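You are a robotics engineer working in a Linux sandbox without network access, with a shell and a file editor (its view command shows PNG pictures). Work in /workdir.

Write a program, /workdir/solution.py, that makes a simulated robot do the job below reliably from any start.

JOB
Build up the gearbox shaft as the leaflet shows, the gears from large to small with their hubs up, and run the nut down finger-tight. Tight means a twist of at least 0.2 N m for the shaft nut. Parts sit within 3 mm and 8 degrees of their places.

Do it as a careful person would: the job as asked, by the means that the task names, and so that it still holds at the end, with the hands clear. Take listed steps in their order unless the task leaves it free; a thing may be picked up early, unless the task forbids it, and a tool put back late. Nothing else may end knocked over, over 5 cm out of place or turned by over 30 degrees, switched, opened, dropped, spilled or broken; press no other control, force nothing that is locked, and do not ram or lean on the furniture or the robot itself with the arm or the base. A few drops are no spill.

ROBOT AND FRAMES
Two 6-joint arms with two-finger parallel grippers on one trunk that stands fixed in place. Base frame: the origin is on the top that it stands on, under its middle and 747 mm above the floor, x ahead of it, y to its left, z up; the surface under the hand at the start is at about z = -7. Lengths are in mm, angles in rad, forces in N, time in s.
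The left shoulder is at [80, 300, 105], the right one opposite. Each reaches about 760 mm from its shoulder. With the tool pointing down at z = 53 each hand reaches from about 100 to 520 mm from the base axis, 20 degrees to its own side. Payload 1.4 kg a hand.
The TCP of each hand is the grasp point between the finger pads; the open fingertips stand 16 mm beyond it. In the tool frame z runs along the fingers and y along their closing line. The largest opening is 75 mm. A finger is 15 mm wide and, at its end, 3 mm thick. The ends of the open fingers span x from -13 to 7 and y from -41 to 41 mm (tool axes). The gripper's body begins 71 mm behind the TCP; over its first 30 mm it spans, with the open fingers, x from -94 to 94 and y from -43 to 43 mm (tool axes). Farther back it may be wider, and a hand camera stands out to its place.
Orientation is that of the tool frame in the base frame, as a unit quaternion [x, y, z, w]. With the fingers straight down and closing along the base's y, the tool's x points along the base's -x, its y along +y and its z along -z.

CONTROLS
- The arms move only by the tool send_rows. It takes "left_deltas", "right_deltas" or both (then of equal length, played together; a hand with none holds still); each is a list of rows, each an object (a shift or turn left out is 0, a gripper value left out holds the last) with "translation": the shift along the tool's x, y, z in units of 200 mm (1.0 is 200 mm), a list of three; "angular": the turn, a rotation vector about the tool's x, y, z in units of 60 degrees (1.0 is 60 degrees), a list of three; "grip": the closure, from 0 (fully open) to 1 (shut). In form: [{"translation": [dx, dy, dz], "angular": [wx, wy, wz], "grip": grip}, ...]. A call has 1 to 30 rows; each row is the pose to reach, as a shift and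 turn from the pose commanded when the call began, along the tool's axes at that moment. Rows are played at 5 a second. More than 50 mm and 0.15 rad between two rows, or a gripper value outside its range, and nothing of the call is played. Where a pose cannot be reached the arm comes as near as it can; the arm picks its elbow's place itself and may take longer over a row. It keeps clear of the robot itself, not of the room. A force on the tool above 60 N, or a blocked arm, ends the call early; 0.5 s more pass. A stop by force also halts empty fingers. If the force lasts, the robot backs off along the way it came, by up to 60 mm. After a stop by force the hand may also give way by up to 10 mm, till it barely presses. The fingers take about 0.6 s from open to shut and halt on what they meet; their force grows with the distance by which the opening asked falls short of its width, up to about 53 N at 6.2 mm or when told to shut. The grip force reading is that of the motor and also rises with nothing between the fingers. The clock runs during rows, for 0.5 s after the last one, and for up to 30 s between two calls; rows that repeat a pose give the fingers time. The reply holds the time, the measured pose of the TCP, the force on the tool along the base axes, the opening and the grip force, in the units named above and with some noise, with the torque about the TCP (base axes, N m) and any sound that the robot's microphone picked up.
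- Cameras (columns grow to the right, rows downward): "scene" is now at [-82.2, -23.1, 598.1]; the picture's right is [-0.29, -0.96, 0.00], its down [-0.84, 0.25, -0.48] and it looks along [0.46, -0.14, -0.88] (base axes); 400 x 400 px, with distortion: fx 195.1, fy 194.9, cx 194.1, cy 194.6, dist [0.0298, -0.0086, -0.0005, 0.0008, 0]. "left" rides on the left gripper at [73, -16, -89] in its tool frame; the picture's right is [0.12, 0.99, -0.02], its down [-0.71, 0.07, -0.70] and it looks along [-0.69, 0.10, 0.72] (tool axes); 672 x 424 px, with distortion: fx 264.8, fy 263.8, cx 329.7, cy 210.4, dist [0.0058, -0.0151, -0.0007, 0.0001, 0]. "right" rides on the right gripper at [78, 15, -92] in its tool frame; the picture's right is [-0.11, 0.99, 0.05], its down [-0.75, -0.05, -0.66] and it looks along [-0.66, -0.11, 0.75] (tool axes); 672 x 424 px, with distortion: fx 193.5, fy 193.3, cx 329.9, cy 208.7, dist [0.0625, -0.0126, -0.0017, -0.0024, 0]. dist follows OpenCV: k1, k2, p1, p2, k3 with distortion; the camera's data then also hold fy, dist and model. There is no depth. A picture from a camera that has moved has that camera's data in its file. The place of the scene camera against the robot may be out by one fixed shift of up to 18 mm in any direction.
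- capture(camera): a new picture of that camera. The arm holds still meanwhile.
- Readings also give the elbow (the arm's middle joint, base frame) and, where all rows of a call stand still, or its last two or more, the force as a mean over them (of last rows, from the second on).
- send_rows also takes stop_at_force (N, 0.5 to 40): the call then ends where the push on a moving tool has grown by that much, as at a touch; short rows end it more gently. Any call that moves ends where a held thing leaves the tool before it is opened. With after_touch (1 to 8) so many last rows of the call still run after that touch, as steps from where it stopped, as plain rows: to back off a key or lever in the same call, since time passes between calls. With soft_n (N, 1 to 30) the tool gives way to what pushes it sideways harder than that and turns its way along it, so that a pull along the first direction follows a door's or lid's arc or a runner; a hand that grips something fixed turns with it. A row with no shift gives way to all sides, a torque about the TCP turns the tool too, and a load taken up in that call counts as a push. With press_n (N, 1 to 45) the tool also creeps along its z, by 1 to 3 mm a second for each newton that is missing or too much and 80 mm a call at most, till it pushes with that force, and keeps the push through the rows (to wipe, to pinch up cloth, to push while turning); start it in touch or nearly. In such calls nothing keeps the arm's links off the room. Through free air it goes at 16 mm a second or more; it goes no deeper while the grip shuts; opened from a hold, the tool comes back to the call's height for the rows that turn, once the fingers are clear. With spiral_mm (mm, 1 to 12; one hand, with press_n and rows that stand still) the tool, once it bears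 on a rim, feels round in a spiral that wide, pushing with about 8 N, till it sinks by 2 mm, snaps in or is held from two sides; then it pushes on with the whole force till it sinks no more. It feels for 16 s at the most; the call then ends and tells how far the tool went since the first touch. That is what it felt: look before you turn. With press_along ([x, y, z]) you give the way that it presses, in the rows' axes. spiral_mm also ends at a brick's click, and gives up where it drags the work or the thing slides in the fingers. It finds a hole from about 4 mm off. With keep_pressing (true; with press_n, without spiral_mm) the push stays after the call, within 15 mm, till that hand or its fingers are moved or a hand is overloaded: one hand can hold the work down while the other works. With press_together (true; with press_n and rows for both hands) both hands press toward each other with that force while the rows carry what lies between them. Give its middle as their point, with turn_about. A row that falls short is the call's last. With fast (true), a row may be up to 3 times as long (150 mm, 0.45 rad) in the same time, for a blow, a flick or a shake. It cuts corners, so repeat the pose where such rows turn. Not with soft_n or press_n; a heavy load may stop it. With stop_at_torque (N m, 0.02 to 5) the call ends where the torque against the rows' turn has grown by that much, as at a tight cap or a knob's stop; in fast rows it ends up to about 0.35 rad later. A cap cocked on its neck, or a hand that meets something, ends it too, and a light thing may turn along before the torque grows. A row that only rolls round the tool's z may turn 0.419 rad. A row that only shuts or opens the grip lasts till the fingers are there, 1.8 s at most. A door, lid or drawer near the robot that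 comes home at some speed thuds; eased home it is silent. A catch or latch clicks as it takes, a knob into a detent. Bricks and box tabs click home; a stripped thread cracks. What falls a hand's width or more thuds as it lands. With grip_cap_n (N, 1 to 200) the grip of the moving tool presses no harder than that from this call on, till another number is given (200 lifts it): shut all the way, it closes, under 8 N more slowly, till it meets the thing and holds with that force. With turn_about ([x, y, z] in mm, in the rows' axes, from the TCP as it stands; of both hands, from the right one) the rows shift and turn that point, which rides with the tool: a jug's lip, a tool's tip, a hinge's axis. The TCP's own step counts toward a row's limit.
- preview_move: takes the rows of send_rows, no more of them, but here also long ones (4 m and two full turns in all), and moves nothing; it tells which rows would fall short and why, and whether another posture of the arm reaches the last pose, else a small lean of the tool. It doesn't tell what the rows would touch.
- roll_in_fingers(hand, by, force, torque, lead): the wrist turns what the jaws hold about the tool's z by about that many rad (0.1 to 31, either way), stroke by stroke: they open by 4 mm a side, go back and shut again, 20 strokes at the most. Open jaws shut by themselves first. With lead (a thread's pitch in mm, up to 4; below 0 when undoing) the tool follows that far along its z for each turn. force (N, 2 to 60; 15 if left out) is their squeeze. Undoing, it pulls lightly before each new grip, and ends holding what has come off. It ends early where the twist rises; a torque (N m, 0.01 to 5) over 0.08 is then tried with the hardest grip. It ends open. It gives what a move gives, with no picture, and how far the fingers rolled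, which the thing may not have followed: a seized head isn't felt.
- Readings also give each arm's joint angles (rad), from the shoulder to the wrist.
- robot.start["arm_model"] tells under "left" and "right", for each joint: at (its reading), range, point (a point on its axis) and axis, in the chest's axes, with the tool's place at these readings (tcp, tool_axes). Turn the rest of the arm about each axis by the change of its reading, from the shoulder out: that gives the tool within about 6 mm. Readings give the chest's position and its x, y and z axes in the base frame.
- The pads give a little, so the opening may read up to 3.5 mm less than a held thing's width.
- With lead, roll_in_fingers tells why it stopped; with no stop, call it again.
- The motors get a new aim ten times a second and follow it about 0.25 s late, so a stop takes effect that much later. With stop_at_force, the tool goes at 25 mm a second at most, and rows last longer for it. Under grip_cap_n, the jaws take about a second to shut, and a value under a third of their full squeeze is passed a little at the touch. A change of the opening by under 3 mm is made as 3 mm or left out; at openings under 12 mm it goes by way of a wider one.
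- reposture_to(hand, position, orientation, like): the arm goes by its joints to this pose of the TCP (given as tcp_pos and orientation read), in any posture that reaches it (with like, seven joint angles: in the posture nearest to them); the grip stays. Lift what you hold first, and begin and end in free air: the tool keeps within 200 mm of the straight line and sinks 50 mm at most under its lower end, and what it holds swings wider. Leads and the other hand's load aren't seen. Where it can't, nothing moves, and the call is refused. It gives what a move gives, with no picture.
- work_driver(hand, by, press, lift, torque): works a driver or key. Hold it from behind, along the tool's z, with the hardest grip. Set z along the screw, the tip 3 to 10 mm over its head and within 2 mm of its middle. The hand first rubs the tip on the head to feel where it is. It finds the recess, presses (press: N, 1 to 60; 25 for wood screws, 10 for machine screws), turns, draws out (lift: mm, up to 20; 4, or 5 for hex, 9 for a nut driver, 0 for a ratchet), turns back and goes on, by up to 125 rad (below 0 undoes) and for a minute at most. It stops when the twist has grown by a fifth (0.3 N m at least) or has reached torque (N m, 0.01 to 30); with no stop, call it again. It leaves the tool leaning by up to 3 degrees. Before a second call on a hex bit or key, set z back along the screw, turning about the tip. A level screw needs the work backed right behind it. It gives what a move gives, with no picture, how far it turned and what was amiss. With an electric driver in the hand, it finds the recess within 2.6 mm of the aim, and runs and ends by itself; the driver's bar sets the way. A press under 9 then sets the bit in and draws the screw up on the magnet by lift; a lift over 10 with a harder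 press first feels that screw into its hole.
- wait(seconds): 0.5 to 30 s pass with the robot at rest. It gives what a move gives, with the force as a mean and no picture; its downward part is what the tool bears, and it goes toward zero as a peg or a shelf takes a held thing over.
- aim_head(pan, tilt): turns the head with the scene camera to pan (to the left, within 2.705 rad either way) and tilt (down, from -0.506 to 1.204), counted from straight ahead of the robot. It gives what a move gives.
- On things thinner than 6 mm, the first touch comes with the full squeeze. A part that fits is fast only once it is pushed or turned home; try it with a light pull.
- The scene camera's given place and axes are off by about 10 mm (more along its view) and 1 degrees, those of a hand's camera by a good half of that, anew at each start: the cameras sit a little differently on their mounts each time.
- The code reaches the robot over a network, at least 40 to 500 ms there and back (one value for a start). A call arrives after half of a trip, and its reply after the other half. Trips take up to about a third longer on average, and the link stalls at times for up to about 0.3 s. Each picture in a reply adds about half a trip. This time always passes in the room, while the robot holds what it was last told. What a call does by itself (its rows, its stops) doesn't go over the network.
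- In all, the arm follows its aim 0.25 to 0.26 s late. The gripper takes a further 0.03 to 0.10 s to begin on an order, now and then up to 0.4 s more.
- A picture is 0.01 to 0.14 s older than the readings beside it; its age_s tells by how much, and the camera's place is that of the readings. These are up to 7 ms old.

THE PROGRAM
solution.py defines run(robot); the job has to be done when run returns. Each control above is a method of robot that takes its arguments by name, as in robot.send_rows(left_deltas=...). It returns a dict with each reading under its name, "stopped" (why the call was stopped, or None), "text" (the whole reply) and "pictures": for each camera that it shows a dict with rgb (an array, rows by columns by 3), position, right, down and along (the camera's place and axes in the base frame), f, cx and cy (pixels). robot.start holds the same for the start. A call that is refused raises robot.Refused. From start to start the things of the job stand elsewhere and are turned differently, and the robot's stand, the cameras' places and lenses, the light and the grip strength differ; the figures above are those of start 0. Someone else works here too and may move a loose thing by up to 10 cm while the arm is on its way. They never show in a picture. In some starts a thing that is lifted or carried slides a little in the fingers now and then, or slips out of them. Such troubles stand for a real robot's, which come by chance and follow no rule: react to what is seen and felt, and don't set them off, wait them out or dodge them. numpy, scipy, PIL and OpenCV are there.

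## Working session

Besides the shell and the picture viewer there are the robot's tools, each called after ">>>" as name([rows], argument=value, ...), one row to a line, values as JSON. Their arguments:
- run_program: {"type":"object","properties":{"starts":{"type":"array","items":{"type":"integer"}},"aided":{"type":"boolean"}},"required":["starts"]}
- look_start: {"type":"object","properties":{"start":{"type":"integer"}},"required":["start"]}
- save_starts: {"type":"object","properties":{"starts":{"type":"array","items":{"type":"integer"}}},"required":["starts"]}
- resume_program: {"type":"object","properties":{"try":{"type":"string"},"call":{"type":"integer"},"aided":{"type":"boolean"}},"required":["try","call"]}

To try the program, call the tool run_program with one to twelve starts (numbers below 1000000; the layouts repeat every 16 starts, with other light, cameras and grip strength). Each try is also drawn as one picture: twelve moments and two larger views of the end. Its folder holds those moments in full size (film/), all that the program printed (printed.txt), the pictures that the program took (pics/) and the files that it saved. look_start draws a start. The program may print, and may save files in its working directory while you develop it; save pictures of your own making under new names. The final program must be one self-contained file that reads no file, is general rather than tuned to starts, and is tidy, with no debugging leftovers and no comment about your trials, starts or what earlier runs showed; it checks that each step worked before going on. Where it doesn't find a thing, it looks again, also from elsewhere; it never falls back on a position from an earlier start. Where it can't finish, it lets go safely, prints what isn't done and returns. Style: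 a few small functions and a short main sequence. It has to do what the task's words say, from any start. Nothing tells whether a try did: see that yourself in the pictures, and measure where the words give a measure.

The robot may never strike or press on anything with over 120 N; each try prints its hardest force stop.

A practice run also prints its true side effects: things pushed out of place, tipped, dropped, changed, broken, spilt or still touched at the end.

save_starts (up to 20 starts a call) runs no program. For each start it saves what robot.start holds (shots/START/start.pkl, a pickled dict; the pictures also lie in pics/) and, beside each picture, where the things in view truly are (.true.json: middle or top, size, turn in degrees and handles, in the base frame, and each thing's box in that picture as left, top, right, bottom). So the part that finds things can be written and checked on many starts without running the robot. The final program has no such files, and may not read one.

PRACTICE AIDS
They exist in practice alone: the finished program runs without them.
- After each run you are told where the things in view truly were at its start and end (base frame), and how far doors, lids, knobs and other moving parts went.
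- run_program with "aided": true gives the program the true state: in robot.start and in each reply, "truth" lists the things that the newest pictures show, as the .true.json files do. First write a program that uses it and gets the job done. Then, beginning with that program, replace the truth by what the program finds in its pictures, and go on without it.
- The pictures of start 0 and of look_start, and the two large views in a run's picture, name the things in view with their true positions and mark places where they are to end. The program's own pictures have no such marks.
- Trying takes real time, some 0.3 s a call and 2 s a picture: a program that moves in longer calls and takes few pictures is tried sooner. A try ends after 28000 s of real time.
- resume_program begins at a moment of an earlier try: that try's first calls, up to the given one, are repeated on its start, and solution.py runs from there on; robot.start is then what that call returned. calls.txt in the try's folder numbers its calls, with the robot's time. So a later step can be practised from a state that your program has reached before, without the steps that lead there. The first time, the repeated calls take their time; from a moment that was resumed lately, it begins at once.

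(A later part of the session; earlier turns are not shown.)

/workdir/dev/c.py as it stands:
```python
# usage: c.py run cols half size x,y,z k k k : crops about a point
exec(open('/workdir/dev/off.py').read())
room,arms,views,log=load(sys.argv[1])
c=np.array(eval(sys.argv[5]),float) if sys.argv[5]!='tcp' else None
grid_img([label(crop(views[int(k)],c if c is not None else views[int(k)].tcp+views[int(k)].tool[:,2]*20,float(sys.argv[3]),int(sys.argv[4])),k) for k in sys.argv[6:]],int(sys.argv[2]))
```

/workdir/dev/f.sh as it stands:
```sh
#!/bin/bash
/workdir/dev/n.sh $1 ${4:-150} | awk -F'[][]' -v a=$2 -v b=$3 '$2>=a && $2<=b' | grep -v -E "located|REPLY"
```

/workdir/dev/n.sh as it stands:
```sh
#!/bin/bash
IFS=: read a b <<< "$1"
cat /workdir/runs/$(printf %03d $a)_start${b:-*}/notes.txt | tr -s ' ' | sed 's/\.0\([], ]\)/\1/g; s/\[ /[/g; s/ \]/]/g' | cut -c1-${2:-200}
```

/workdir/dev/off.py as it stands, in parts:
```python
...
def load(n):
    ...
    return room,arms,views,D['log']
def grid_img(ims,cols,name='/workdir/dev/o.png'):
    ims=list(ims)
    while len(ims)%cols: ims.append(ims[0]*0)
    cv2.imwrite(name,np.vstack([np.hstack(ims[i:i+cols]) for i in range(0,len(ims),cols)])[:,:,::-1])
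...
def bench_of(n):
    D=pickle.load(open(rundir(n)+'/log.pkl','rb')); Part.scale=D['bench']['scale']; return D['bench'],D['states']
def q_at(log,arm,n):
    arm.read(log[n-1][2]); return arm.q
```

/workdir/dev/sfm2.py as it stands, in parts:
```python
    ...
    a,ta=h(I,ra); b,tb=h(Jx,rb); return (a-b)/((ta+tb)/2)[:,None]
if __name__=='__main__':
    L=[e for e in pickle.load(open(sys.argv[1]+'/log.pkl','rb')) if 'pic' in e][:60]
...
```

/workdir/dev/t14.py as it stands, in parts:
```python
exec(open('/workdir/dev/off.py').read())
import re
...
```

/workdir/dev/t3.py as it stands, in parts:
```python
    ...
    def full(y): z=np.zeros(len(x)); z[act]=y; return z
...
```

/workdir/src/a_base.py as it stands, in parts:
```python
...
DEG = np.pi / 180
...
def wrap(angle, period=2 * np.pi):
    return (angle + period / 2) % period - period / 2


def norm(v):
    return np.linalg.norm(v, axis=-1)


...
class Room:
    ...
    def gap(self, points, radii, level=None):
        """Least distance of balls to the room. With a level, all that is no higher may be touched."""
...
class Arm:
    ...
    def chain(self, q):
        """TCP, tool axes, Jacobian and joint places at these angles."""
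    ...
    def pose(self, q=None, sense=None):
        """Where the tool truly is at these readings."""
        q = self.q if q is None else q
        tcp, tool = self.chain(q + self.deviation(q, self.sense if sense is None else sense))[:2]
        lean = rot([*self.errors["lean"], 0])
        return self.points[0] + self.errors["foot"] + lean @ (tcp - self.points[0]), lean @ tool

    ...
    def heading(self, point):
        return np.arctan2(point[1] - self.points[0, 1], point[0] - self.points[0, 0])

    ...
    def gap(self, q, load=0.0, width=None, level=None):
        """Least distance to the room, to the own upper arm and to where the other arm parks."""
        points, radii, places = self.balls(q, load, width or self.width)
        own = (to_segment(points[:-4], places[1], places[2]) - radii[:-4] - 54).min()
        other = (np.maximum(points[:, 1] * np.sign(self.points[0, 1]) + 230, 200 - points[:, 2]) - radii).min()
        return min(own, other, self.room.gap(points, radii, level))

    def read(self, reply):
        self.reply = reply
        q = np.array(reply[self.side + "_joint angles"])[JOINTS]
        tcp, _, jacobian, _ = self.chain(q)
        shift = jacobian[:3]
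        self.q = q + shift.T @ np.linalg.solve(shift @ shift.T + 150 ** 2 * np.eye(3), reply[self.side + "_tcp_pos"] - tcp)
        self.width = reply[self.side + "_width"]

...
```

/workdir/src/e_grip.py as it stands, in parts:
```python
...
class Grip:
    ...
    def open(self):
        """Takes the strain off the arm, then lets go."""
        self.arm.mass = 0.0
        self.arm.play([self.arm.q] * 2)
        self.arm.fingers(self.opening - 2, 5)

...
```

>>> run_program(starts=[3,8], aided=true)

```text
start 3: the program ran to its end; ended at 36 s after 508 calls; force stops 0; side effects: none; picture: runs/027_start3/film.png
truly, at the start (base frame, mm): large ball bearing middle [239.0, 40.0, -3.0], turned -86.0 degrees; large gear middle [415.0, -333.0, 0.0], turned -131.0 degrees; medium splined gear middle [343.0, 106.0, 0.0], turned -121.0 degrees; brass selector sleeve middle [129.0, 146.0, -2.0], turned -127.0 degrees; medium plain gear middle [390.0, -62.0, 0.0], turned 7.0 degrees; small gear middle [306.0, 241.0, 0.0], turned -35.0 degrees; black spacer middle [178.0, -200.0, -3.0], turned 0.0 degrees; small ball bearing middle [175.0, -85.0, -4.0], turned -110.0 degrees; shaft washer middle [261.0, -147.0, 10.0], turned -86.0 degrees; shaft nut middle [88.0, -173.0, -4.0], turned 26.0 degrees; toothed steel plate middle [392.0, 382.0, 10.0], turned -86.0 degrees; toothed steel plate middle [243.0, 371.0, 10.0], turned -86.0 degrees; clutch spring middle [393.0, 488.0, 17.0], turned -43.0 degrees; clutch spring middle [298.0, 481.0, 17.0], turned -53.0 degrees; brass thrust button middle [402.0, 533.0, 5.0], turned -86.0 degrees; clutch spring middle [330.0, 548.0, 17.0], turned -102.0 degrees
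truly, at the end (base frame, mm): large ball bearing middle [239.0, 40.0, -3.0], turned -86.0 degrees; large gear middle [415.0, -333.0, 0.0], turned -131.0 degrees; medium splined gear middle [343.0, 106.0, 0.0], turned -121.0 degrees; brass selector sleeve middle [129.0, 146.0, -2.0], turned -127.0 degrees; medium plain gear middle [390.0, -62.0, 0.0], turned 7.0 degrees; small gear middle [306.0, 241.0, 0.0], turned -35.0 degrees; black spacer middle [178.0, -200.0, -3.0], turned 0.0 degrees; small ball bearing middle [175.0, -85.0, -4.0], turned -110.0 degrees; shaft washer middle [261.0, -147.0, 10.0], turned -86.0 degrees; shaft nut middle [88.0, -173.0, -4.0], turned 26.0 degrees; toothed steel plate middle [392.0, 382.0, 10.0], turned -86.0 degrees; toothed steel plate middle [243.0, 371.0, 10.0], turned -86.0 degrees; clutch spring middle [393.0, 488.0, 17.0], turned -43.0 degrees; clutch spring middle [298.0, 481.0, 17.0], turned -53.0 degrees; knurled spring nut middle [245.0, 482.0, 12.0], turned -70.0 degrees; brass thrust button middle [402.0, 533.0, 5.0], turned -86.0 degrees

start 8: the program ran to its end; ended at 187 s after 508 calls; force stops 0; side effects: none; picture: runs/027_start8/film.png
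truly, at the start (base frame, mm): large ball bearing middle [129.0, -50.0, 4.0], turned -137.0 degrees; large gear middle [363.0, 231.0, 7.0], turned 46.0 degrees; medium splined gear middle [385.0, -199.0, 7.0], turned 80.0 degrees; brass selector sleeve middle [276.0, 132.0, 5.0], turned 13.0 degrees; medium plain gear middle [157.0, 44.0, 7.0], turned 66.0 degrees; small gear middle [438.0, 23.0, 7.0], turned 84.0 degrees; black spacer middle [430.0, 95.0, 4.0], turned 120.0 degrees; small ball bearing middle [272.0, -184.0, 3.0], turned -161.0 degrees; shaft washer middle [268.0, -89.0, 18.0], turned -92.0 degrees; shaft nut middle [145.0, -188.0, 3.0], turned -110.0 degrees; toothed steel plate middle [459.0, 421.0, 18.0], turned -92.0 degrees; toothed steel plate middle [309.0, 427.0, 18.0], turned -92.0 degrees; clutch spring middle [448.0, 532.0, 23.0], turned -90.0 degrees; clutch spring middle [382.0, 550.0, 23.0], turned -92.0 degrees; knurled spring nut middle [337.0, 544.0, 18.0], turned -88.0 degrees; brass thrust button middle [482.0, 571.0, 12.0], turned -92.0 degrees
truly, at the end (base frame, mm): large ball bearing middle [129.0, -50.0, 4.0], turned -137.0 degrees; large gear middle [363.0, 231.0, 7.0], turned 46.0 degrees; medium splined gear middle [385.0, -199.0, 7.0], turned 80.0 degrees; brass selector sleeve middle [276.0, 132.0, 5.0], turned 13.0 degrees; medium plain gear middle [157.0, 44.0, 7.0], turned 66.0 degrees; small gear middle [438.0, 23.0, 7.0], turned 84.0 degrees; black spacer middle [430.0, 95.0, 4.0], turned 120.0 degrees; small ball bearing middle [272.0, -184.0, 3.0], turned -161.0 degrees; shaft washer middle [268.0, -89.0, 18.0], turned -92.0 degrees; shaft nut middle [145.0, -188.0, 3.0], turned -110.0 degrees; toothed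 steel plate middle [459.0, 421.0, 18.0], turned -92.0 degrees; toothed steel plate middle [309.0, 427.0, 18.0], turned -92.0 degrees; clutch spring middle [448.0, 532.0, 23.0], turned -90.0 degrees; clutch spring middle [382.0, 550.0, 23.0], turned -92.0 degrees; knurled spring nut middle [337.0, 544.0, 18.0], turned -88.0 degrees; knurled spring nut middle [264.0, 539.0, 18.0], turned -89.0 degrees
```

```bash
cd /workdir && cat > dev/t15.py <<'E'
import pickle,re,collections
for s in (3,8):
    out=pickle.load(open(f'/workdir/runs/027_start{s}/prev.pkl','rb'))
    c=collections.Counter(re.sub(r'short by [\d.]+ mm and [\d.]+ rad|left|right|\[.*?\]|\d+ degrees','',t) for _,_,t in out)
    for t,n in c.most_common(7): print(n,t[:330].replace('\n',' | '))
E
python3 dev/t15.py
```

```text
332 every row is in reach
64  hand would fall short: row 4 (row 4: the arm would meet the robot's body; ; no clear posture reaches the last pose from here; it does with the tool turned by  rad about the base axes)
35  hand would fall short: row 4 (row 4: the arm would meet the robot's body; ; no clear posture reaches the last pose from here)
13  hand would fall short: row 3, 4 (row 3: the arm would meet the robot's body; ; no clear posture reaches the last pose from here; it does with the tool turned by  rad about the base axes)
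9  hand would fall short: row 2, 3, 4 (row 2: the arm would meet the robot's body; ; no clear posture reaches the last pose from here; it does with the tool turned by  rad about the base axes)
7  hand would fall short: row 2, 3, 4 (row 2: the arm would meet the robot's body; ; no clear posture reaches the last pose from here)
7  hand would fall short: row 4 (row 4: the arm would meet the other arm; ; no clear posture reaches the last pose from here; it does with the tool turned by  rad about the base axes)
329 every row is in reach
67  hand would fall short: row 4 (row 4: the arm would meet the robot's body; ; no clear posture reaches the last pose from here; it does with the tool turned by  rad about the base axes)
32  hand would fall short: row 4 (row 4: the arm would meet the robot's body; ; no clear posture reaches the last pose from here)
15  hand would fall short: row 3, 4 (row 3: the arm would meet the robot's body; ; no clear posture reaches the last pose from here; it does with the tool turned by  rad about the base axes)
8  hand would fall short: row 2, 3, 4 (row 2: the arm would meet the robot's body; ; no clear posture reaches the last pose from here; it does with the tool turned by  rad about the base axes)
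8  hand would fall short: row 2, 3, 4 (row 2: the arm would meet the robot's body; ; no clear posture reaches the last pose from here)
7  hand would fall short: row 4 (row 4: the arm would meet the other arm; ; no clear posture reaches the last pose from here; it does with the tool turned by  rad about the base axes)
```

```bash
cd /workdir && cat > dev/t15.py <<'E'
exec(open('/workdir/dev/off.py').read())
import re
import matplotlib; matplotlib.use('Agg'); import matplotlib.pyplot as plt
D=[]
for s in (3,8):
    room,arms,views,log=load(f'27:{s}')
    for side,q,t in pickle.load(open(f'/workdir/runs/027_start{s}/prev.pkl','rb')):
        bad='no clear posture' in t
        if not bad and 'every row' not in t: continue
        a=arms[side]; tcp,tool,_,pl=a.chain(q); sg=1 if side=='left' else -1
        D.append((a,q,bad,tcp*(1,sg,1),a.gap(q,0,40,0),np.arcsin(tool[2,0])/DEG,wrap(np.arctan2(-tool[0,1],tool[1,1])-a.heading(tcp))/DEG*sg,t))
if __name__=='__main__' and len(sys.argv)<2:
    B=np.array([d[2] for d in D]); Q=np.array([d[1] for d in D])/DEG; P=np.array([d[3] for d in D]); G=np.array([d[4] for d in D]); L=np.array([d[5] for d in D]); T=np.array([d[6] for d in D])
    print(len(D),B.sum(),[(g,int((B&(G>g)).sum()),int((~B&(G<g)).sum())) for g in (-10,0,10,20,30,40)])
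    f,ax=plt.subplots(2,2,figsize=(12,10)); ax=ax.ravel(); m=G>0
    c=np.where(B,'r','g')
    R=norm(P[:,:2]-(60,300))
    ax[0].scatter(P[m,1],P[m,0],c=c[m],s=10); ax[1].scatter(Q[m,2],Q[m,3],c=c[m],s=10); ax[2].scatter(R[m],L[m],c=c[m],s=10); ax[3].scatter(Q[m,2],Q[m,1],c=c[m],s=10)
    plt.tight_layout(); plt.savefig('/workdir/dev/o.png',dpi=80)
E
python3 dev/t15.py
```

```text
Traceback (most recent call last):
  File "/workdir/dev/t15.py", line 3, in <module>
    import matplotlib; matplotlib.use('Agg'); import matplotlib.pyplot as plt
    ^^^^^^^^^^^^^^^^^
ModuleNotFoundError: No module named 'matplotlib'
```

View /workdir/dev/o.png

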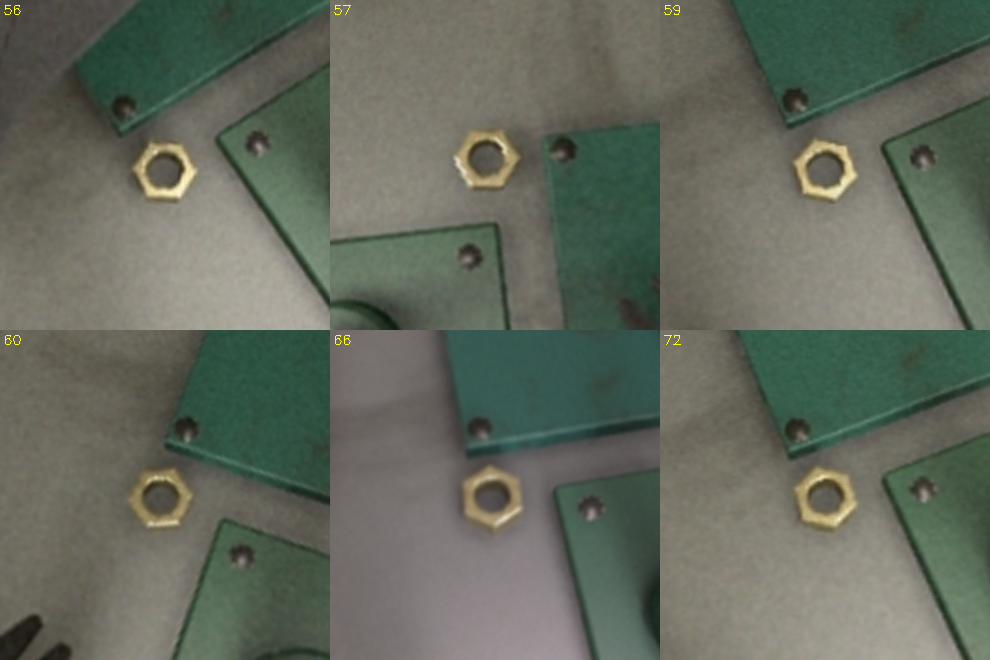

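```bash
cd /workdir && cat >> dev/off.py <<'E'
def scatter(x,y,bad,name,size=420):
    im=np.full((size,size,3),255,np.uint8); x0,x1,y0,y1=x.min(),x.max(),y.min(),y.max()
    for a,b,c in zip(x,y,bad): cv2.circle(im,(int(20+(a-x0)/(x1-x0)*(size-40)),int(size-20-(b-y0)/(y1-y0)*(size-50))),3,(255,0,0) if c else (0,170,0),-1)
    cv2.putText(im,f'{name} x {x0:.0f}..{x1:.0f} y {y0:.0f}..{y1:.0f}',(3,14),0,0.45,(0,0,0),1); return im
E
sed -i '/matplotlib/d; /plt\./d; /ax\[0\]/d' dev/t15.py; cat >> dev/t15.py <<'E'
    m=G>0
    grid_img([scatter(P[m,1],P[m,0],B[m],'y,x'),scatter(Q[m,2],Q[m,3],B[m],'q2,q3'),scatter(R[m],L[m],B[m],'R,lean'),scatter(P[m,0],P[m,2],B[m],'x,z')],2)
E
python3 dev/t15.py
```

```text
965 304 [(-10, 144, 74), (0, 59, 138), (10, 10, 224), (20, 2, 320), (30, 0, 444), (40, 0, 540)]
```

View /workdir/dev/o.png

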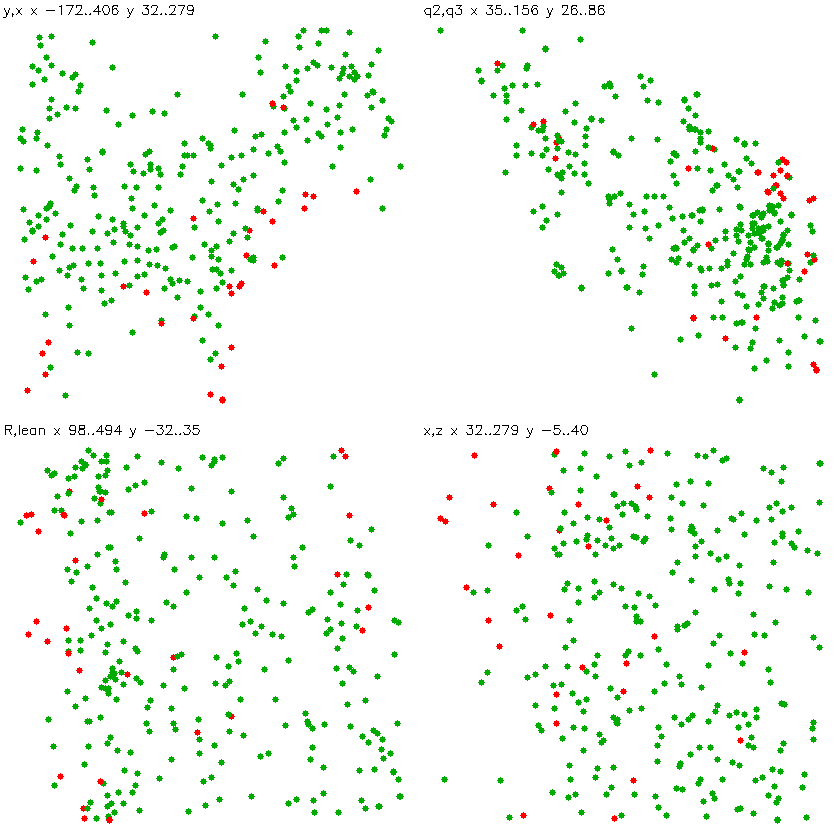

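```bash
cd /workdir && dev/f.sh 26:10 295 365 170; dev/f.sh 26:13 253 290 170; echo; dev/f.sh 26:10 115 127;  dev/f.sh 26:7 143 153; dev/f.sh 26:7 519 527
```

```text
[299] seat [93, 94] [(0.4, 0.38), (2.8, 0.34)] T[288, 32, 94] y135 t0
[299] ===== small gear
[301] hover 95 right 20 0 66.19 [0.49 -0.17] 0 0.46 T[364, -159, 1] y-110 t0
[304] shut [-0.45 -0.64 -2.7] [4.82 1.18 -3.31] -31.94 T[420, -129, 1] y173 t0
[304] TROUBLE the fingers missed the small gear T[420, -129, 1] y173 t0
[323] search small gear 130 8 T[420, -129, 1] y173 t0
[327] hover 104 left 26 0 23.53 [0.85 0.94] 0 0.37 T[420, -129, 1] y173 t0
[333] shut [-2.63 2.34 -5.64] [-2.18 1.48 -5.55] -31.94 T[472, -211, 1] y180 t0
[333] TROUBLE the fingers missed the small gear T[472, -211, 1] y180 t0
[354] search small gear 130 8 T[472, -211, 1] y180 t0
[356] hover 113 right 32 0 17.69 [-0.05 0.17] 0 0.43 T[472, -211, 1] y180 t0
[359] shut [0.4 0.09 -0.43] [1.1 0.32 -0.77] -1.24 T[472, -210, 1] y-180 t0
[360] sight 114 [-0.33 0.1 -0.54] 0.42 -1.24 T[472, -210, 1] y-180 t0
[365] sight 115 [0.75 -0.05 -0.31] 0.45 -1.24 T[289, 35, 186] y-136 t1
[254] seat [75, 76] [(0.8, 0.26), (6.6, 0.21)] T[294, -57, 104] y-151 t0
[254] ===== small gear
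[258] hover 77 right 20 -40 19.61 [-0.03 0.81] 0 0.37 T[206, -291, 8] y-108 t0
[261] shut [-1.74 0.46 -3.83] [-1.66 0.63 -4.11] -32.9 T[246, -322, 8] y-98 t0
[261] TROUBLE the fingers missed the small gear T[246, -322, 8] y-98 t0
[280] search small gear 130 8 T[246, -322, 8] y-98 t0
[282] hover 86 right 26 -30 24.83 [-0. 0.3] 0 0.35 T[246, -322, 8] y-98 t0
[286] shut [4.58 -2.1 0.45] [6.24 -3.18 0.36] -1.3 T[254, -325, 8] y-97 t0
[287] sight 87 [5.47 0.72 0.91] 0.34 -1.3 T[254, -325, 8] y-97 t0

[118] shaft [(array([247.5 , -76.25, 158.38, 0. , 0. , 0.]), 0.10797372710145152), (array([286.25, 30. , 148.57, 0. , 0. , 0.]), 0.3579190905055314)] 
[118] tips [array([286.01, 29.91, 166.83]), array([286. , 30.04, 166.78])] 1.0
[118] ===== large bearing
[118] ===== large bearing
[120] hover 52 left 20 0 13.49 [-0.27 -0.2] 0 0.43 T[194, 5, -2] y158 t0
[123] shut [-1.09 1.23 0.53] [-0.52 1.16 0.53] -1.01 T[194, 5, -2] y158 t0
[124] sight 53 [0.85 0.22 -0.48] 0.5 -1.01 T[194, 5, -2] y158 t0
[127] TROUBLE the left arm stopped: stopped in row 5 (left hand): the held thing left the tool; the commanded pose is now the measured one T[195, -39,
[144] hover 57 right 32 0 27.63 [0.23 0.88] 0 0.49 T[435, 145, 1] y76 t0
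[150] shut [-0.23 0.15 0.66] [-0.44 0.52 -0.52] -1.15 T[434, 146, 1] y76 t0
[151] sight 58 [-0.11 0.21 -0.91] 0.44 -1.15 T[434, 146, 1] y76 t0
[153] TROUBLE the right arm stopped: stopped in row 6 (right hand): the held thing left the tool; the commanded pose is now the measured one T[432, 14
[520] hover 179 right 20 0 37.19 [0.88 -3.79] 0 0.36 T[146, 61, -3] y-12 t0
[523] shut [-0.68 -0.19 -0.2] [-0.55 0.53 -0.2] -1.72 T[147, 61, -3] y-11 t0
[524] sight 180 [4.59 0.24 -0.52] 0.62 -1.72 T[147, 61, -3] y-11 t0
[527] TROUBLE the right arm stopped: stopped in row 7 (right hand): the held thing left the tool; the commanded pose is now the measured one T[182, 45
```

```bash
cd /workdir && dev/f.sh 26:1 368 410 110 | grep -v stroke; echo; dev/f.sh 26:4 365 460 110| grep -v stroke; echo;  dev/f.sh 26:5 475 520 110| grep -v stroke; dev/n.sh 26:7 130 | grep "located black"; dev/n.sh 26:12 130| grep -E "located washer"
```

```text
[371] shut [0.3 0.06 2.34] [0.47 0. 2.34] -1.67 T[281, -67, 2] y-95 t0
[372] sight 102 [1.54 0.08 0.25] 0.61 -1.67 T[281, -67, 2] y-95 t0
[376] sight 103 [2.13 0.08 -1.53] 0.37 -1.67 T[283, 38, 194] y4 t0
[378] ready [-0.21 0.2 5.04] T[282, 39, 185] y4 t0
[380] feel 14 2.5 [-0.78 -0.81 -3.91] T[281, 38, 176] y4 t2
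[381] feel 15.5 4 [-0.71 -0.89 -3.64] T[281, 38, 176] y4 t2
[383] feel 17 5.5 [-0.57 -0.61 -3.85] T[282, 38, 176] y3 t3
[385] feel 18.5 7 [-0.37 -0.82 -4.08] T[282, 38, 176] y4 t3
[385] TROUBLE the washer does not go over the shaft T[282, 38, 176] y4 t3
[397] hover 104 right 20 -20 4.99 [5.5 4.14] 0 0.61 T[284, -65, 2] y-96 t0
[400] shut [-2.21 0.46 2.74] [2.63 5.34 3.04] -2.17 T[288, -60, 2] y-95 t1
[401] sight 105 [4.37 0.31 1.95] 0.59 -2.17 T[288, -60, 2] y-95 t1
[405] sight 106 [2.4 -0.4 -1.39] 0.39 -2.17 T[283, 32, 194] y-66 t1
[409] ready [-0.18 0.25 6.93] T[282, 33, 186] y-66 t1

[365] seat [97, 98] [(-0.1, 0.32), (1.7, 0.31)] T[261, -4, 154] y-77 t0
[365] ===== nut
[367] hover 99 right 20 35.88 31.32 [-0.36 -0.35] -3.66 0.53 T[388, -25, 0] y-17 t0
[371] shut [0.02 0.39 0.89] [0.15 0.94 0.86] -0.93 T[388, -25, 0] y-17 t0
[372] sight 100 [2.91 0.48 -1.91] 0.52 -0.93 T[388, -25, 0] y-17 t0
[377] sight 101 [0.61 0.05 -0.15] 0.53 -0.93 T[261, -3, 190] y-4 t1
[378] ready [-0.63 0.25 6.12] T[260, -2, 181] y-3 t0
[380] feel 7 2.5 [-1.54 1.3 0.67] T[259, -1, 176] y-4 t1
[381] feel 8.5 4 [-1.2 3.33 0.21] T[261, 0, 176] y-4 t1
[382] feel 10 5.5 [-0.27 4.15 0.21] T[261, 1, 176] y-4 t2
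[383] feel 11.5 7 [1.86 6.37 0.21] T[263, 3, 176] y-3 t3
[383] TROUBLE the nut does not go over the shaft T[263, 3, 176] y-3 t3
[394] hover 102 left 26 -3.48 9.69 [-1.77 2.4] 19.73 0.45 T[388, -24, 0] y-51 t0
[400] shut [-3.15 11.28 7.75] [-2.45 8.32 8.11] -18.03 T[397, -17, 0] y-48 t0
[400] TROUBLE the fingers missed the nut T[397, -17, 0] y-48 t0
[439] search nut 130 16 T[397, -17, 0] y-48 t0
[441] hover 119 right 20 0.34 14.71 [0.6 0.79] 1.36 0.53 T[397, -17, 0] y-48 t0
[445] shut [-0.25 -0.27 0.54] [0.71 -0.46 0.65] -0.93 T[398, -18, 0] y-48 t0
[446] sight 120 [1.53 0.21 -2.34] 0.54 -0.93 T[398, -18, 0] y-48 t0
[451] sight 121 [0.95 0.11 -0.49] 0.55 -0.93 T[261, -2, 189] y-3 t1
[452] ready [-0.68 -0.21 6.12] T[261, -3, 181] y-4 t0
[454] feel 7 2.5 [-0.48 0.52 0.94] T[261, -2, 176] y-4 t1
[455] feel 8.5 4 [-0.22 -1.08 -4.51] T[262, -4, 171] y-4 t0

[475] hover 120 left 32 28.87 12.81 [-1.3 0.4] 1.08 0.47 T[407, -152, -4] y127 t0
[479] shut [0.42 -0.28 -0.11] [0.28 -1.14 0.05] -1.11 T[407, -152, -4] y127 t0
[480] sight 121 [2.62 0.11 -1.62] 0.58 -1.11 T[407, -152, -4] y127 t0
[486] sight 122 [1.33 0.12 -0.26] 0.62 -1.11 T[290, -2, 190] y126 t1
[489] ready [-0.51 -0.05 8.33] T[290, -2, 184] y126 t0
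[491] feel 7 2.5 [0.03 -2.41 0.42] T[290, -5, 177] y126 t1
[492] feel 8.5 4 [0.69 -4.01 0.36] T[292, -6, 177] y126 t1
[493] feel 10 5.5 [2.51 -4.56 0.18] T[293, -7, 177] y125 t2
[494] feel 11.5 7 [3.91 -6.06 0.47] T[295, -8, 177] y126 t2
[494] TROUBLE the nut does not go over the shaft T[295, -8, 177] y126 t2
[505] hover 123 right 20 14.31 25.95 [1.64 -0.68] -5.22 0.46 T[408, -152, -4] y116 t0
[509] shut [-1.99 -0.52 -1.13] [-1.52 1.79 -1.37] -1.01 T[407, -150, -3] y122 t0
[510] sight 124 [3.31 0.16 -1.89] 0.46 -1.01 T[407, -150, -3] y122 t0
[514] sight 125 [1.5 0.32 -0.71] 0.45 -1.01 T[288, 1, 192] y172 t0
[516] ready [-0.62 -0.64 6.21] T[287, -1, 183] y172 t0
[518] feel 7 2.5 [-0.37 -1.23 -4.45] T[288, -1, 172] y172 t0
[117] located black spacer 0.85 [301.84 -255.79 -7.73] -0.33 0 0.47 T[289, -258, -2] y149 t0
[173] located black spacer 0.8 [230.37 25.25 -8.01] -0.61 0 0.43 T[289, -258, -2] y149 t0
[411] located black spacer 0.85 [302.18 -256.08 -9.05] -1.65 0 0.39 T[289, -258, -2] y149 t0
[187] located washer 0.85 [225.44 -41.48 13.09] 18.31 18 0.55 T[227, -37, 13] y-95 t0
```

```bash
cd /workdir && cat > dev/p.py <<'E'
# usage: p.py run side from to : poses and forces
exec(open('/workdir/dev/off.py').read())
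room,arms,views,log=load(sys.argv[1]); b,st=bench_of(sys.argv[1]); a=arms[sys.argv[2]]
k=max([k for k in st if k<=int(sys.argv[3])],default=None)
if k is not None: vars(room).update(st[k]['room'])
for n in range(int(sys.argv[3]),int(sys.argv[4])+1):
    r=log[n-1][2]
    if a.side+'_width' not in r: continue
    q=q_at(log,a,n); print(n,log[n-1][0][:4],a.pose(q)[0].round(1),(q/DEG).round(1),r[a.side+'_contact_force'],a.width,round(a.gap(q,0,a.width,room.table+12)))
E
python3 dev/p.py 26:4 left 391 401 | tr -s ' '
cat > dev/t16.py <<'E'
import re,glob,numpy as np
np.set_printoptions(precision=1,suppress=True,linewidth=200)
import collections,sys
S=collections.defaultdict(list);F=collections.defaultdict(list)
for d in sum([sorted(glob.glob(f'/workdir/runs/{int(r):03d}_*')) for r in sys.argv[1:]],[]):
    prev=''
    for l in open(d+'/notes.txt'):
        if '=====' in l: part=l.split('===== ')[1].strip()
        if '] sight' in l:
            v=np.array(re.findall(r'\[([^\]]*)\]',l)[1].split(),float)
            if '] sight' in prev:
                along=v@(.78,0,-.62); perp=v@(.62,0,.78); S[part].append((along,perp))
                if abs(perp)>0.9: print(d[-10:],part,l.strip()[:100])
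            else: F[part].append((v@(.78,0,-.62),v@(.62,0,.78)))
        prev=l
for p in S: print(p,'first',np.mean(F[p],0),np.std(F[p],0),'second',np.mean(S[p],0),np.std(S[p],0))
E
python3 dev/t16.py 25 26
```

```text
391 send [397.1 295.9 255.6] [-0.1 -5.6 86. 63. 89.8 -0.1] [4.3, -1.0, 5.4] 60.2 88
392 repo [397.3 295.5 255.5] [-0. -5.5 85.9 63.1 89.9 -0. ] [0.0, 0.7, 0.4] 60.2 89
393 send [384. -25.1 55.4] [43.2 29.4 84.3 42.7 86.3 -4.5] [-5.0, 3.5, -1.4] 36.1 15
395 send [386.2 -11.2 33. ] [44.3 30.1 88.2 39.9 97.1 10.5] [2.1, 4.7, 3.3] 36.1 -10
396 send [384.7 -11.4 28.4] [44.2 30.8 88. 40.2 96.8 11.1] [0.4, 9.4, 2.0] 36.1 -11
397 send [384.5 -11.8 28.5] [44.3 30.8 88. 40.2 96.8 11.1] [-1.1, 12.0, 1.9] 36.1 -12
398 send [383.9 -12.3 28.5] [44.4 30.8 88. 40.2 96.7 11.2] [1.9, 10.9, 3.0] 36.1 -12
399 send [380.1 -15.5 19.9] [44.9 31.3 89.2 38.5 96.2 10.8] [3.3, 9.3, 9.9] 36.1 -14
400 send [380.8 -18.2 20.2] [44.9 31.1 89.5 37.6 95.7 10.1] [3.5, 8.1, 10.2] 0.0 -14
401 send [383. -16. 20.7] [44.7 31.1 89.4 37.7 96. 9.5] [-0.4, 0.6, 1.8] 0.0 -11
26_start10 large bearing [175] sight 72 [-2.71 -0.11  0.1 ] 0.47 -1.01 T[288, 33, 185] y-179 t3
26_start11 brass sleeve [250] sight 85 [-0.56 -0.27 -5.26] 0.53 -2.06 T[291, -80, 192] y51 t1
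26_start11 medium plain gear [278] sight 90 [ 0.16 -0.22 -5.15] 0.48 -1.4 T[293, -78, 193] y-10 t2
26_start11 small gear [304] sight 95 [ 0.41 -0.1  -2.07] 0.44 -1.6 T[292, -79, 195] y156 t1
26_start11 nut [413] sight 117 [-0.01  0.01 -1.33] 0.56 -1.3 T[294, -80, 191] y43 t1
26_start12 nut [442] sight 133 [1.87 0.13 0.03] 0.54 -1.18 T[261, 66, 196] y-109 t1
26_start13 large gear [159] sight 59 [-0.77 -0.15 -2.55] 0.46 -0.8 T[294, -55, 195] y36 t2
26_start13 medium splined gear [186] sight 64 [ 0.22 -0.08 -3.51] 0.47 -0.8 T[293, -55, 197] y144 t2
26_start13 medium plain gear [240] sight 74 [ 0.37  0.18 -2.79] 0.34 -1.0 T[293, -57, 196] y-156 t1
26_start13 nut [392] sight 108 [1.63 0.33 0.04] 0.52 -0.1 T[297, -57, 194] y178 t1
026_start3 washer [357] sight 94 [ 0.4  -0.   -3.37] 0.36 -1.49 T[276, -39, 188] y-73 t1
large bearing first [1.6 0.2] [1.  0.6] second [0.7 0.1] [1.1 0.5]
large gear first [ 1.8 -0.7] [1.2 0.7] second [ 0.1 -0.2] [0.5 0.7]
medium splined gear first [2.1 0. ] [1.  0.7] second [ 0.4 -0.1] [0.7 0.7]
brass sleeve first [ 2.  -0.3] [0.8 0.5] second [ 1.2 -0.2] [0.6 1.2]
medium plain gear first [2.6 0.6] [1.3 1.2] second [ 0.9 -0.4] [0.9 1.1]
small gear first [1.9 0.5] [1.2 1.4] second [0.9 0. ] [1.  0.5]
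black spacer first [3.  0.8] [0.6 0.5] second [1.7 0.4] [0.3 0.2]
small bearing first [1.8 0.6] [0.8 0.9] second [1.  0.3] [0.6 0.2]
washer first [1.5 0.7] [0.7 1.2] second [2.4 0.2] [0.5 0.7]
nut first [2.8 0.4] [0.6 0.5] second [1.3 0.4] [0.3 0.5]
```

```bash
cd /workdir && for d in runs/026_*; do grep "located washer" $d/notes.txt | head -1 | tr -s ' ' | sed 's/\[ /[/; s/ \]/]/' | cut -d' ' -f4,8-13 | tr '\n' ' '; grep -h "] tips" $d/notes.txt | awk '{print $NF}'; done; python3 dev/c.py 26:7 2 45 400 142,63,0 179 162
```

```text
0.92 9.42 10 0.49 T[272, -234, 5] 1.02
0.89 9.67 10 0.57 T[281, -67, 2] 1.07
0.86 17.86 18 0.53 T[257, -72, 11] 1.0
0.91 18.34 18 0.68 T[260, -184, 16] 1.03
0.85 18.31 18 0.55 T[227, -37, 13] 1.06
0.92 9.97 7.5 0.56 T[318, -162, 10] 1.03
0.89 17.56 18 0.45 T[261, -147, 10] 1.05
0.92 9.38 7.5 0.61 T[294, -108, 7] 1.01
0.9 17.56 18 0.51 T[259, -105, 11] 1.04
0.89 17.57 18 0.55 T[251, -194, 11] 1.06
0.88 17.51 18 0.51 T[268, -89, 18] 1.01
0.9 17.64 18 0.57 T[254, -68, 14] 1.03
```

View /workdir/dev/o.png

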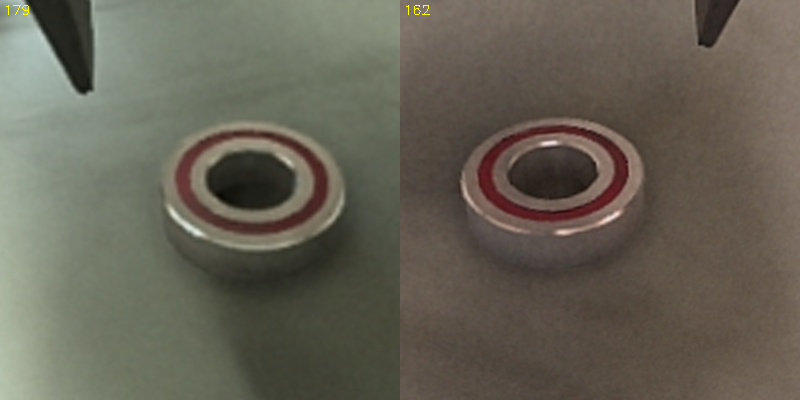

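```bash
cd /workdir && cat > dev/t17.py <<'E'
import re,glob,sys
for d in sum([sorted(glob.glob(f'/workdir/runs/{int(r):03d}_*')) for r in sys.argv[1:]],[]):
    o=[]
    for l in open(d+'/notes.txt'):
        if '=====' in l: part=''.join(w[0] for w in l.split('===== ')[1].split())
        if '] hover' in l: w=l.split(); h=w[3][0].upper()+w[4][:-2]
        if '] shut' in l: o.append(f"{part}{h}:{float(re.findall(r'\[([^\]]*)\]',l)[1].split()[2]):.1f}")
    print(d[-7:],*o)
E
python3 dev/t17.py 26
```

```text
_start0 lbR20:1.1 lgR20:2.9 msgR20:0.1 bsR20:1.1 mpgR20:0.7 sgR20:-0.1 bsR20:1.1 sbR20:0.4 wR20:1.2 nR26:0.5
_start1 lbL32:0.4 lgL20:0.1 msgR26:0.2 bsR20:1.0 mpgL20:0.3 sgL20:0.2 bsR20:0.8 sbR32:0.6 wL14:2.3 wR20:2.7 wR26:2.9 nL20:0.4
start10 lbL20:0.5 lbL26:0.9 lgL20:2.8 msgL20:0.2 bsR20:0.2 mpgR20:0.2 sgR20:-2.7 sgL26:-5.6 sgR32:-0.4 bsL26:0.6 sbL20:0.6 wL20:-5.0 nL20:0.6
start11 lbR20:0.9 lgL26:1.7 msgR20:0.6 bsR20:1.0 mpgR26:0.4 sgR20:0.8 bsR26:1.9 sbR20:0.9 wR20:-5.1 nR-5:0.4 nR20:0.9
start12 lbL20:1.0 lgL20:0.1 msgR20:1.1 bsL14:0.9 mpgL-5:-0.7 mpgL20:-0.0 sgL20:0.9 bsL20:0.7 sbL20:0.8 wL20:-3.9 nL32:0.6
start13 lbR32:0.2 lgR20:-0.1 msgR20:0.1 bsR20:0.8 mpgL26:0.2 sgR20:-3.8 sgR26:0.5 bsR20:0.8 sbR20:1.0 wR20:0.3 nL26:-0.0
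_start3 lbL20:0.4 lgR20:0.9 msgR20:-0.4 bsR20:0.7 mpgR20:-0.1 sgL20:-1.3 bsR20:0.9 sbL20:0.6 wR26:-5.8
_start4 lbL20:0.2 lgL20:0.0 msgR20:0.5 bsR26:0.7 mpgL20:0.4 sgL-20:0.8 sgL20:0.0 bsR20:0.9 sbR20:0.9 wR20:1.4 nR20:0.9 nL26:7.8 nR20:0.5
_start5 lbR-5:-1.4 lbR20:-0.3 lbL20:0.8 lgR20:2.6 msgR20:-1.1 bsL32:-0.2 mpgL20:0.1 sgL20:0.2 bsR20:-0.3 sbL20:0.5 wL20:-6.7 nL32:-0.1 nR20:-1.1
_start7 lbR20:0.5 lgR32:0.7 lgL26:0.6 msgR20:0.1 bsR20:0.0 mpgR20:-0.5 sgR20:0.5 bsR20:1.0 sbR20:-0.2 sbL32:0.5 wR20:-5.2 nR20:0.1
_start8 lbL20:1.6 lgL20:0.7 msgR20:0.3 bsL20:1.3 mpgL20:0.9 sgL32:-0.2 bsL32:0.6 sbR20:1.0 wL20:-3.2
_start9 lbL20:0.8 lgL20:0.6 msgR20:1.4 bsL20:-0.3 mpgL20:0.3 sgL20:0.1 bsR32:1.7 sbR20:1.8 wL20:-4.1 nR20:1.8
```

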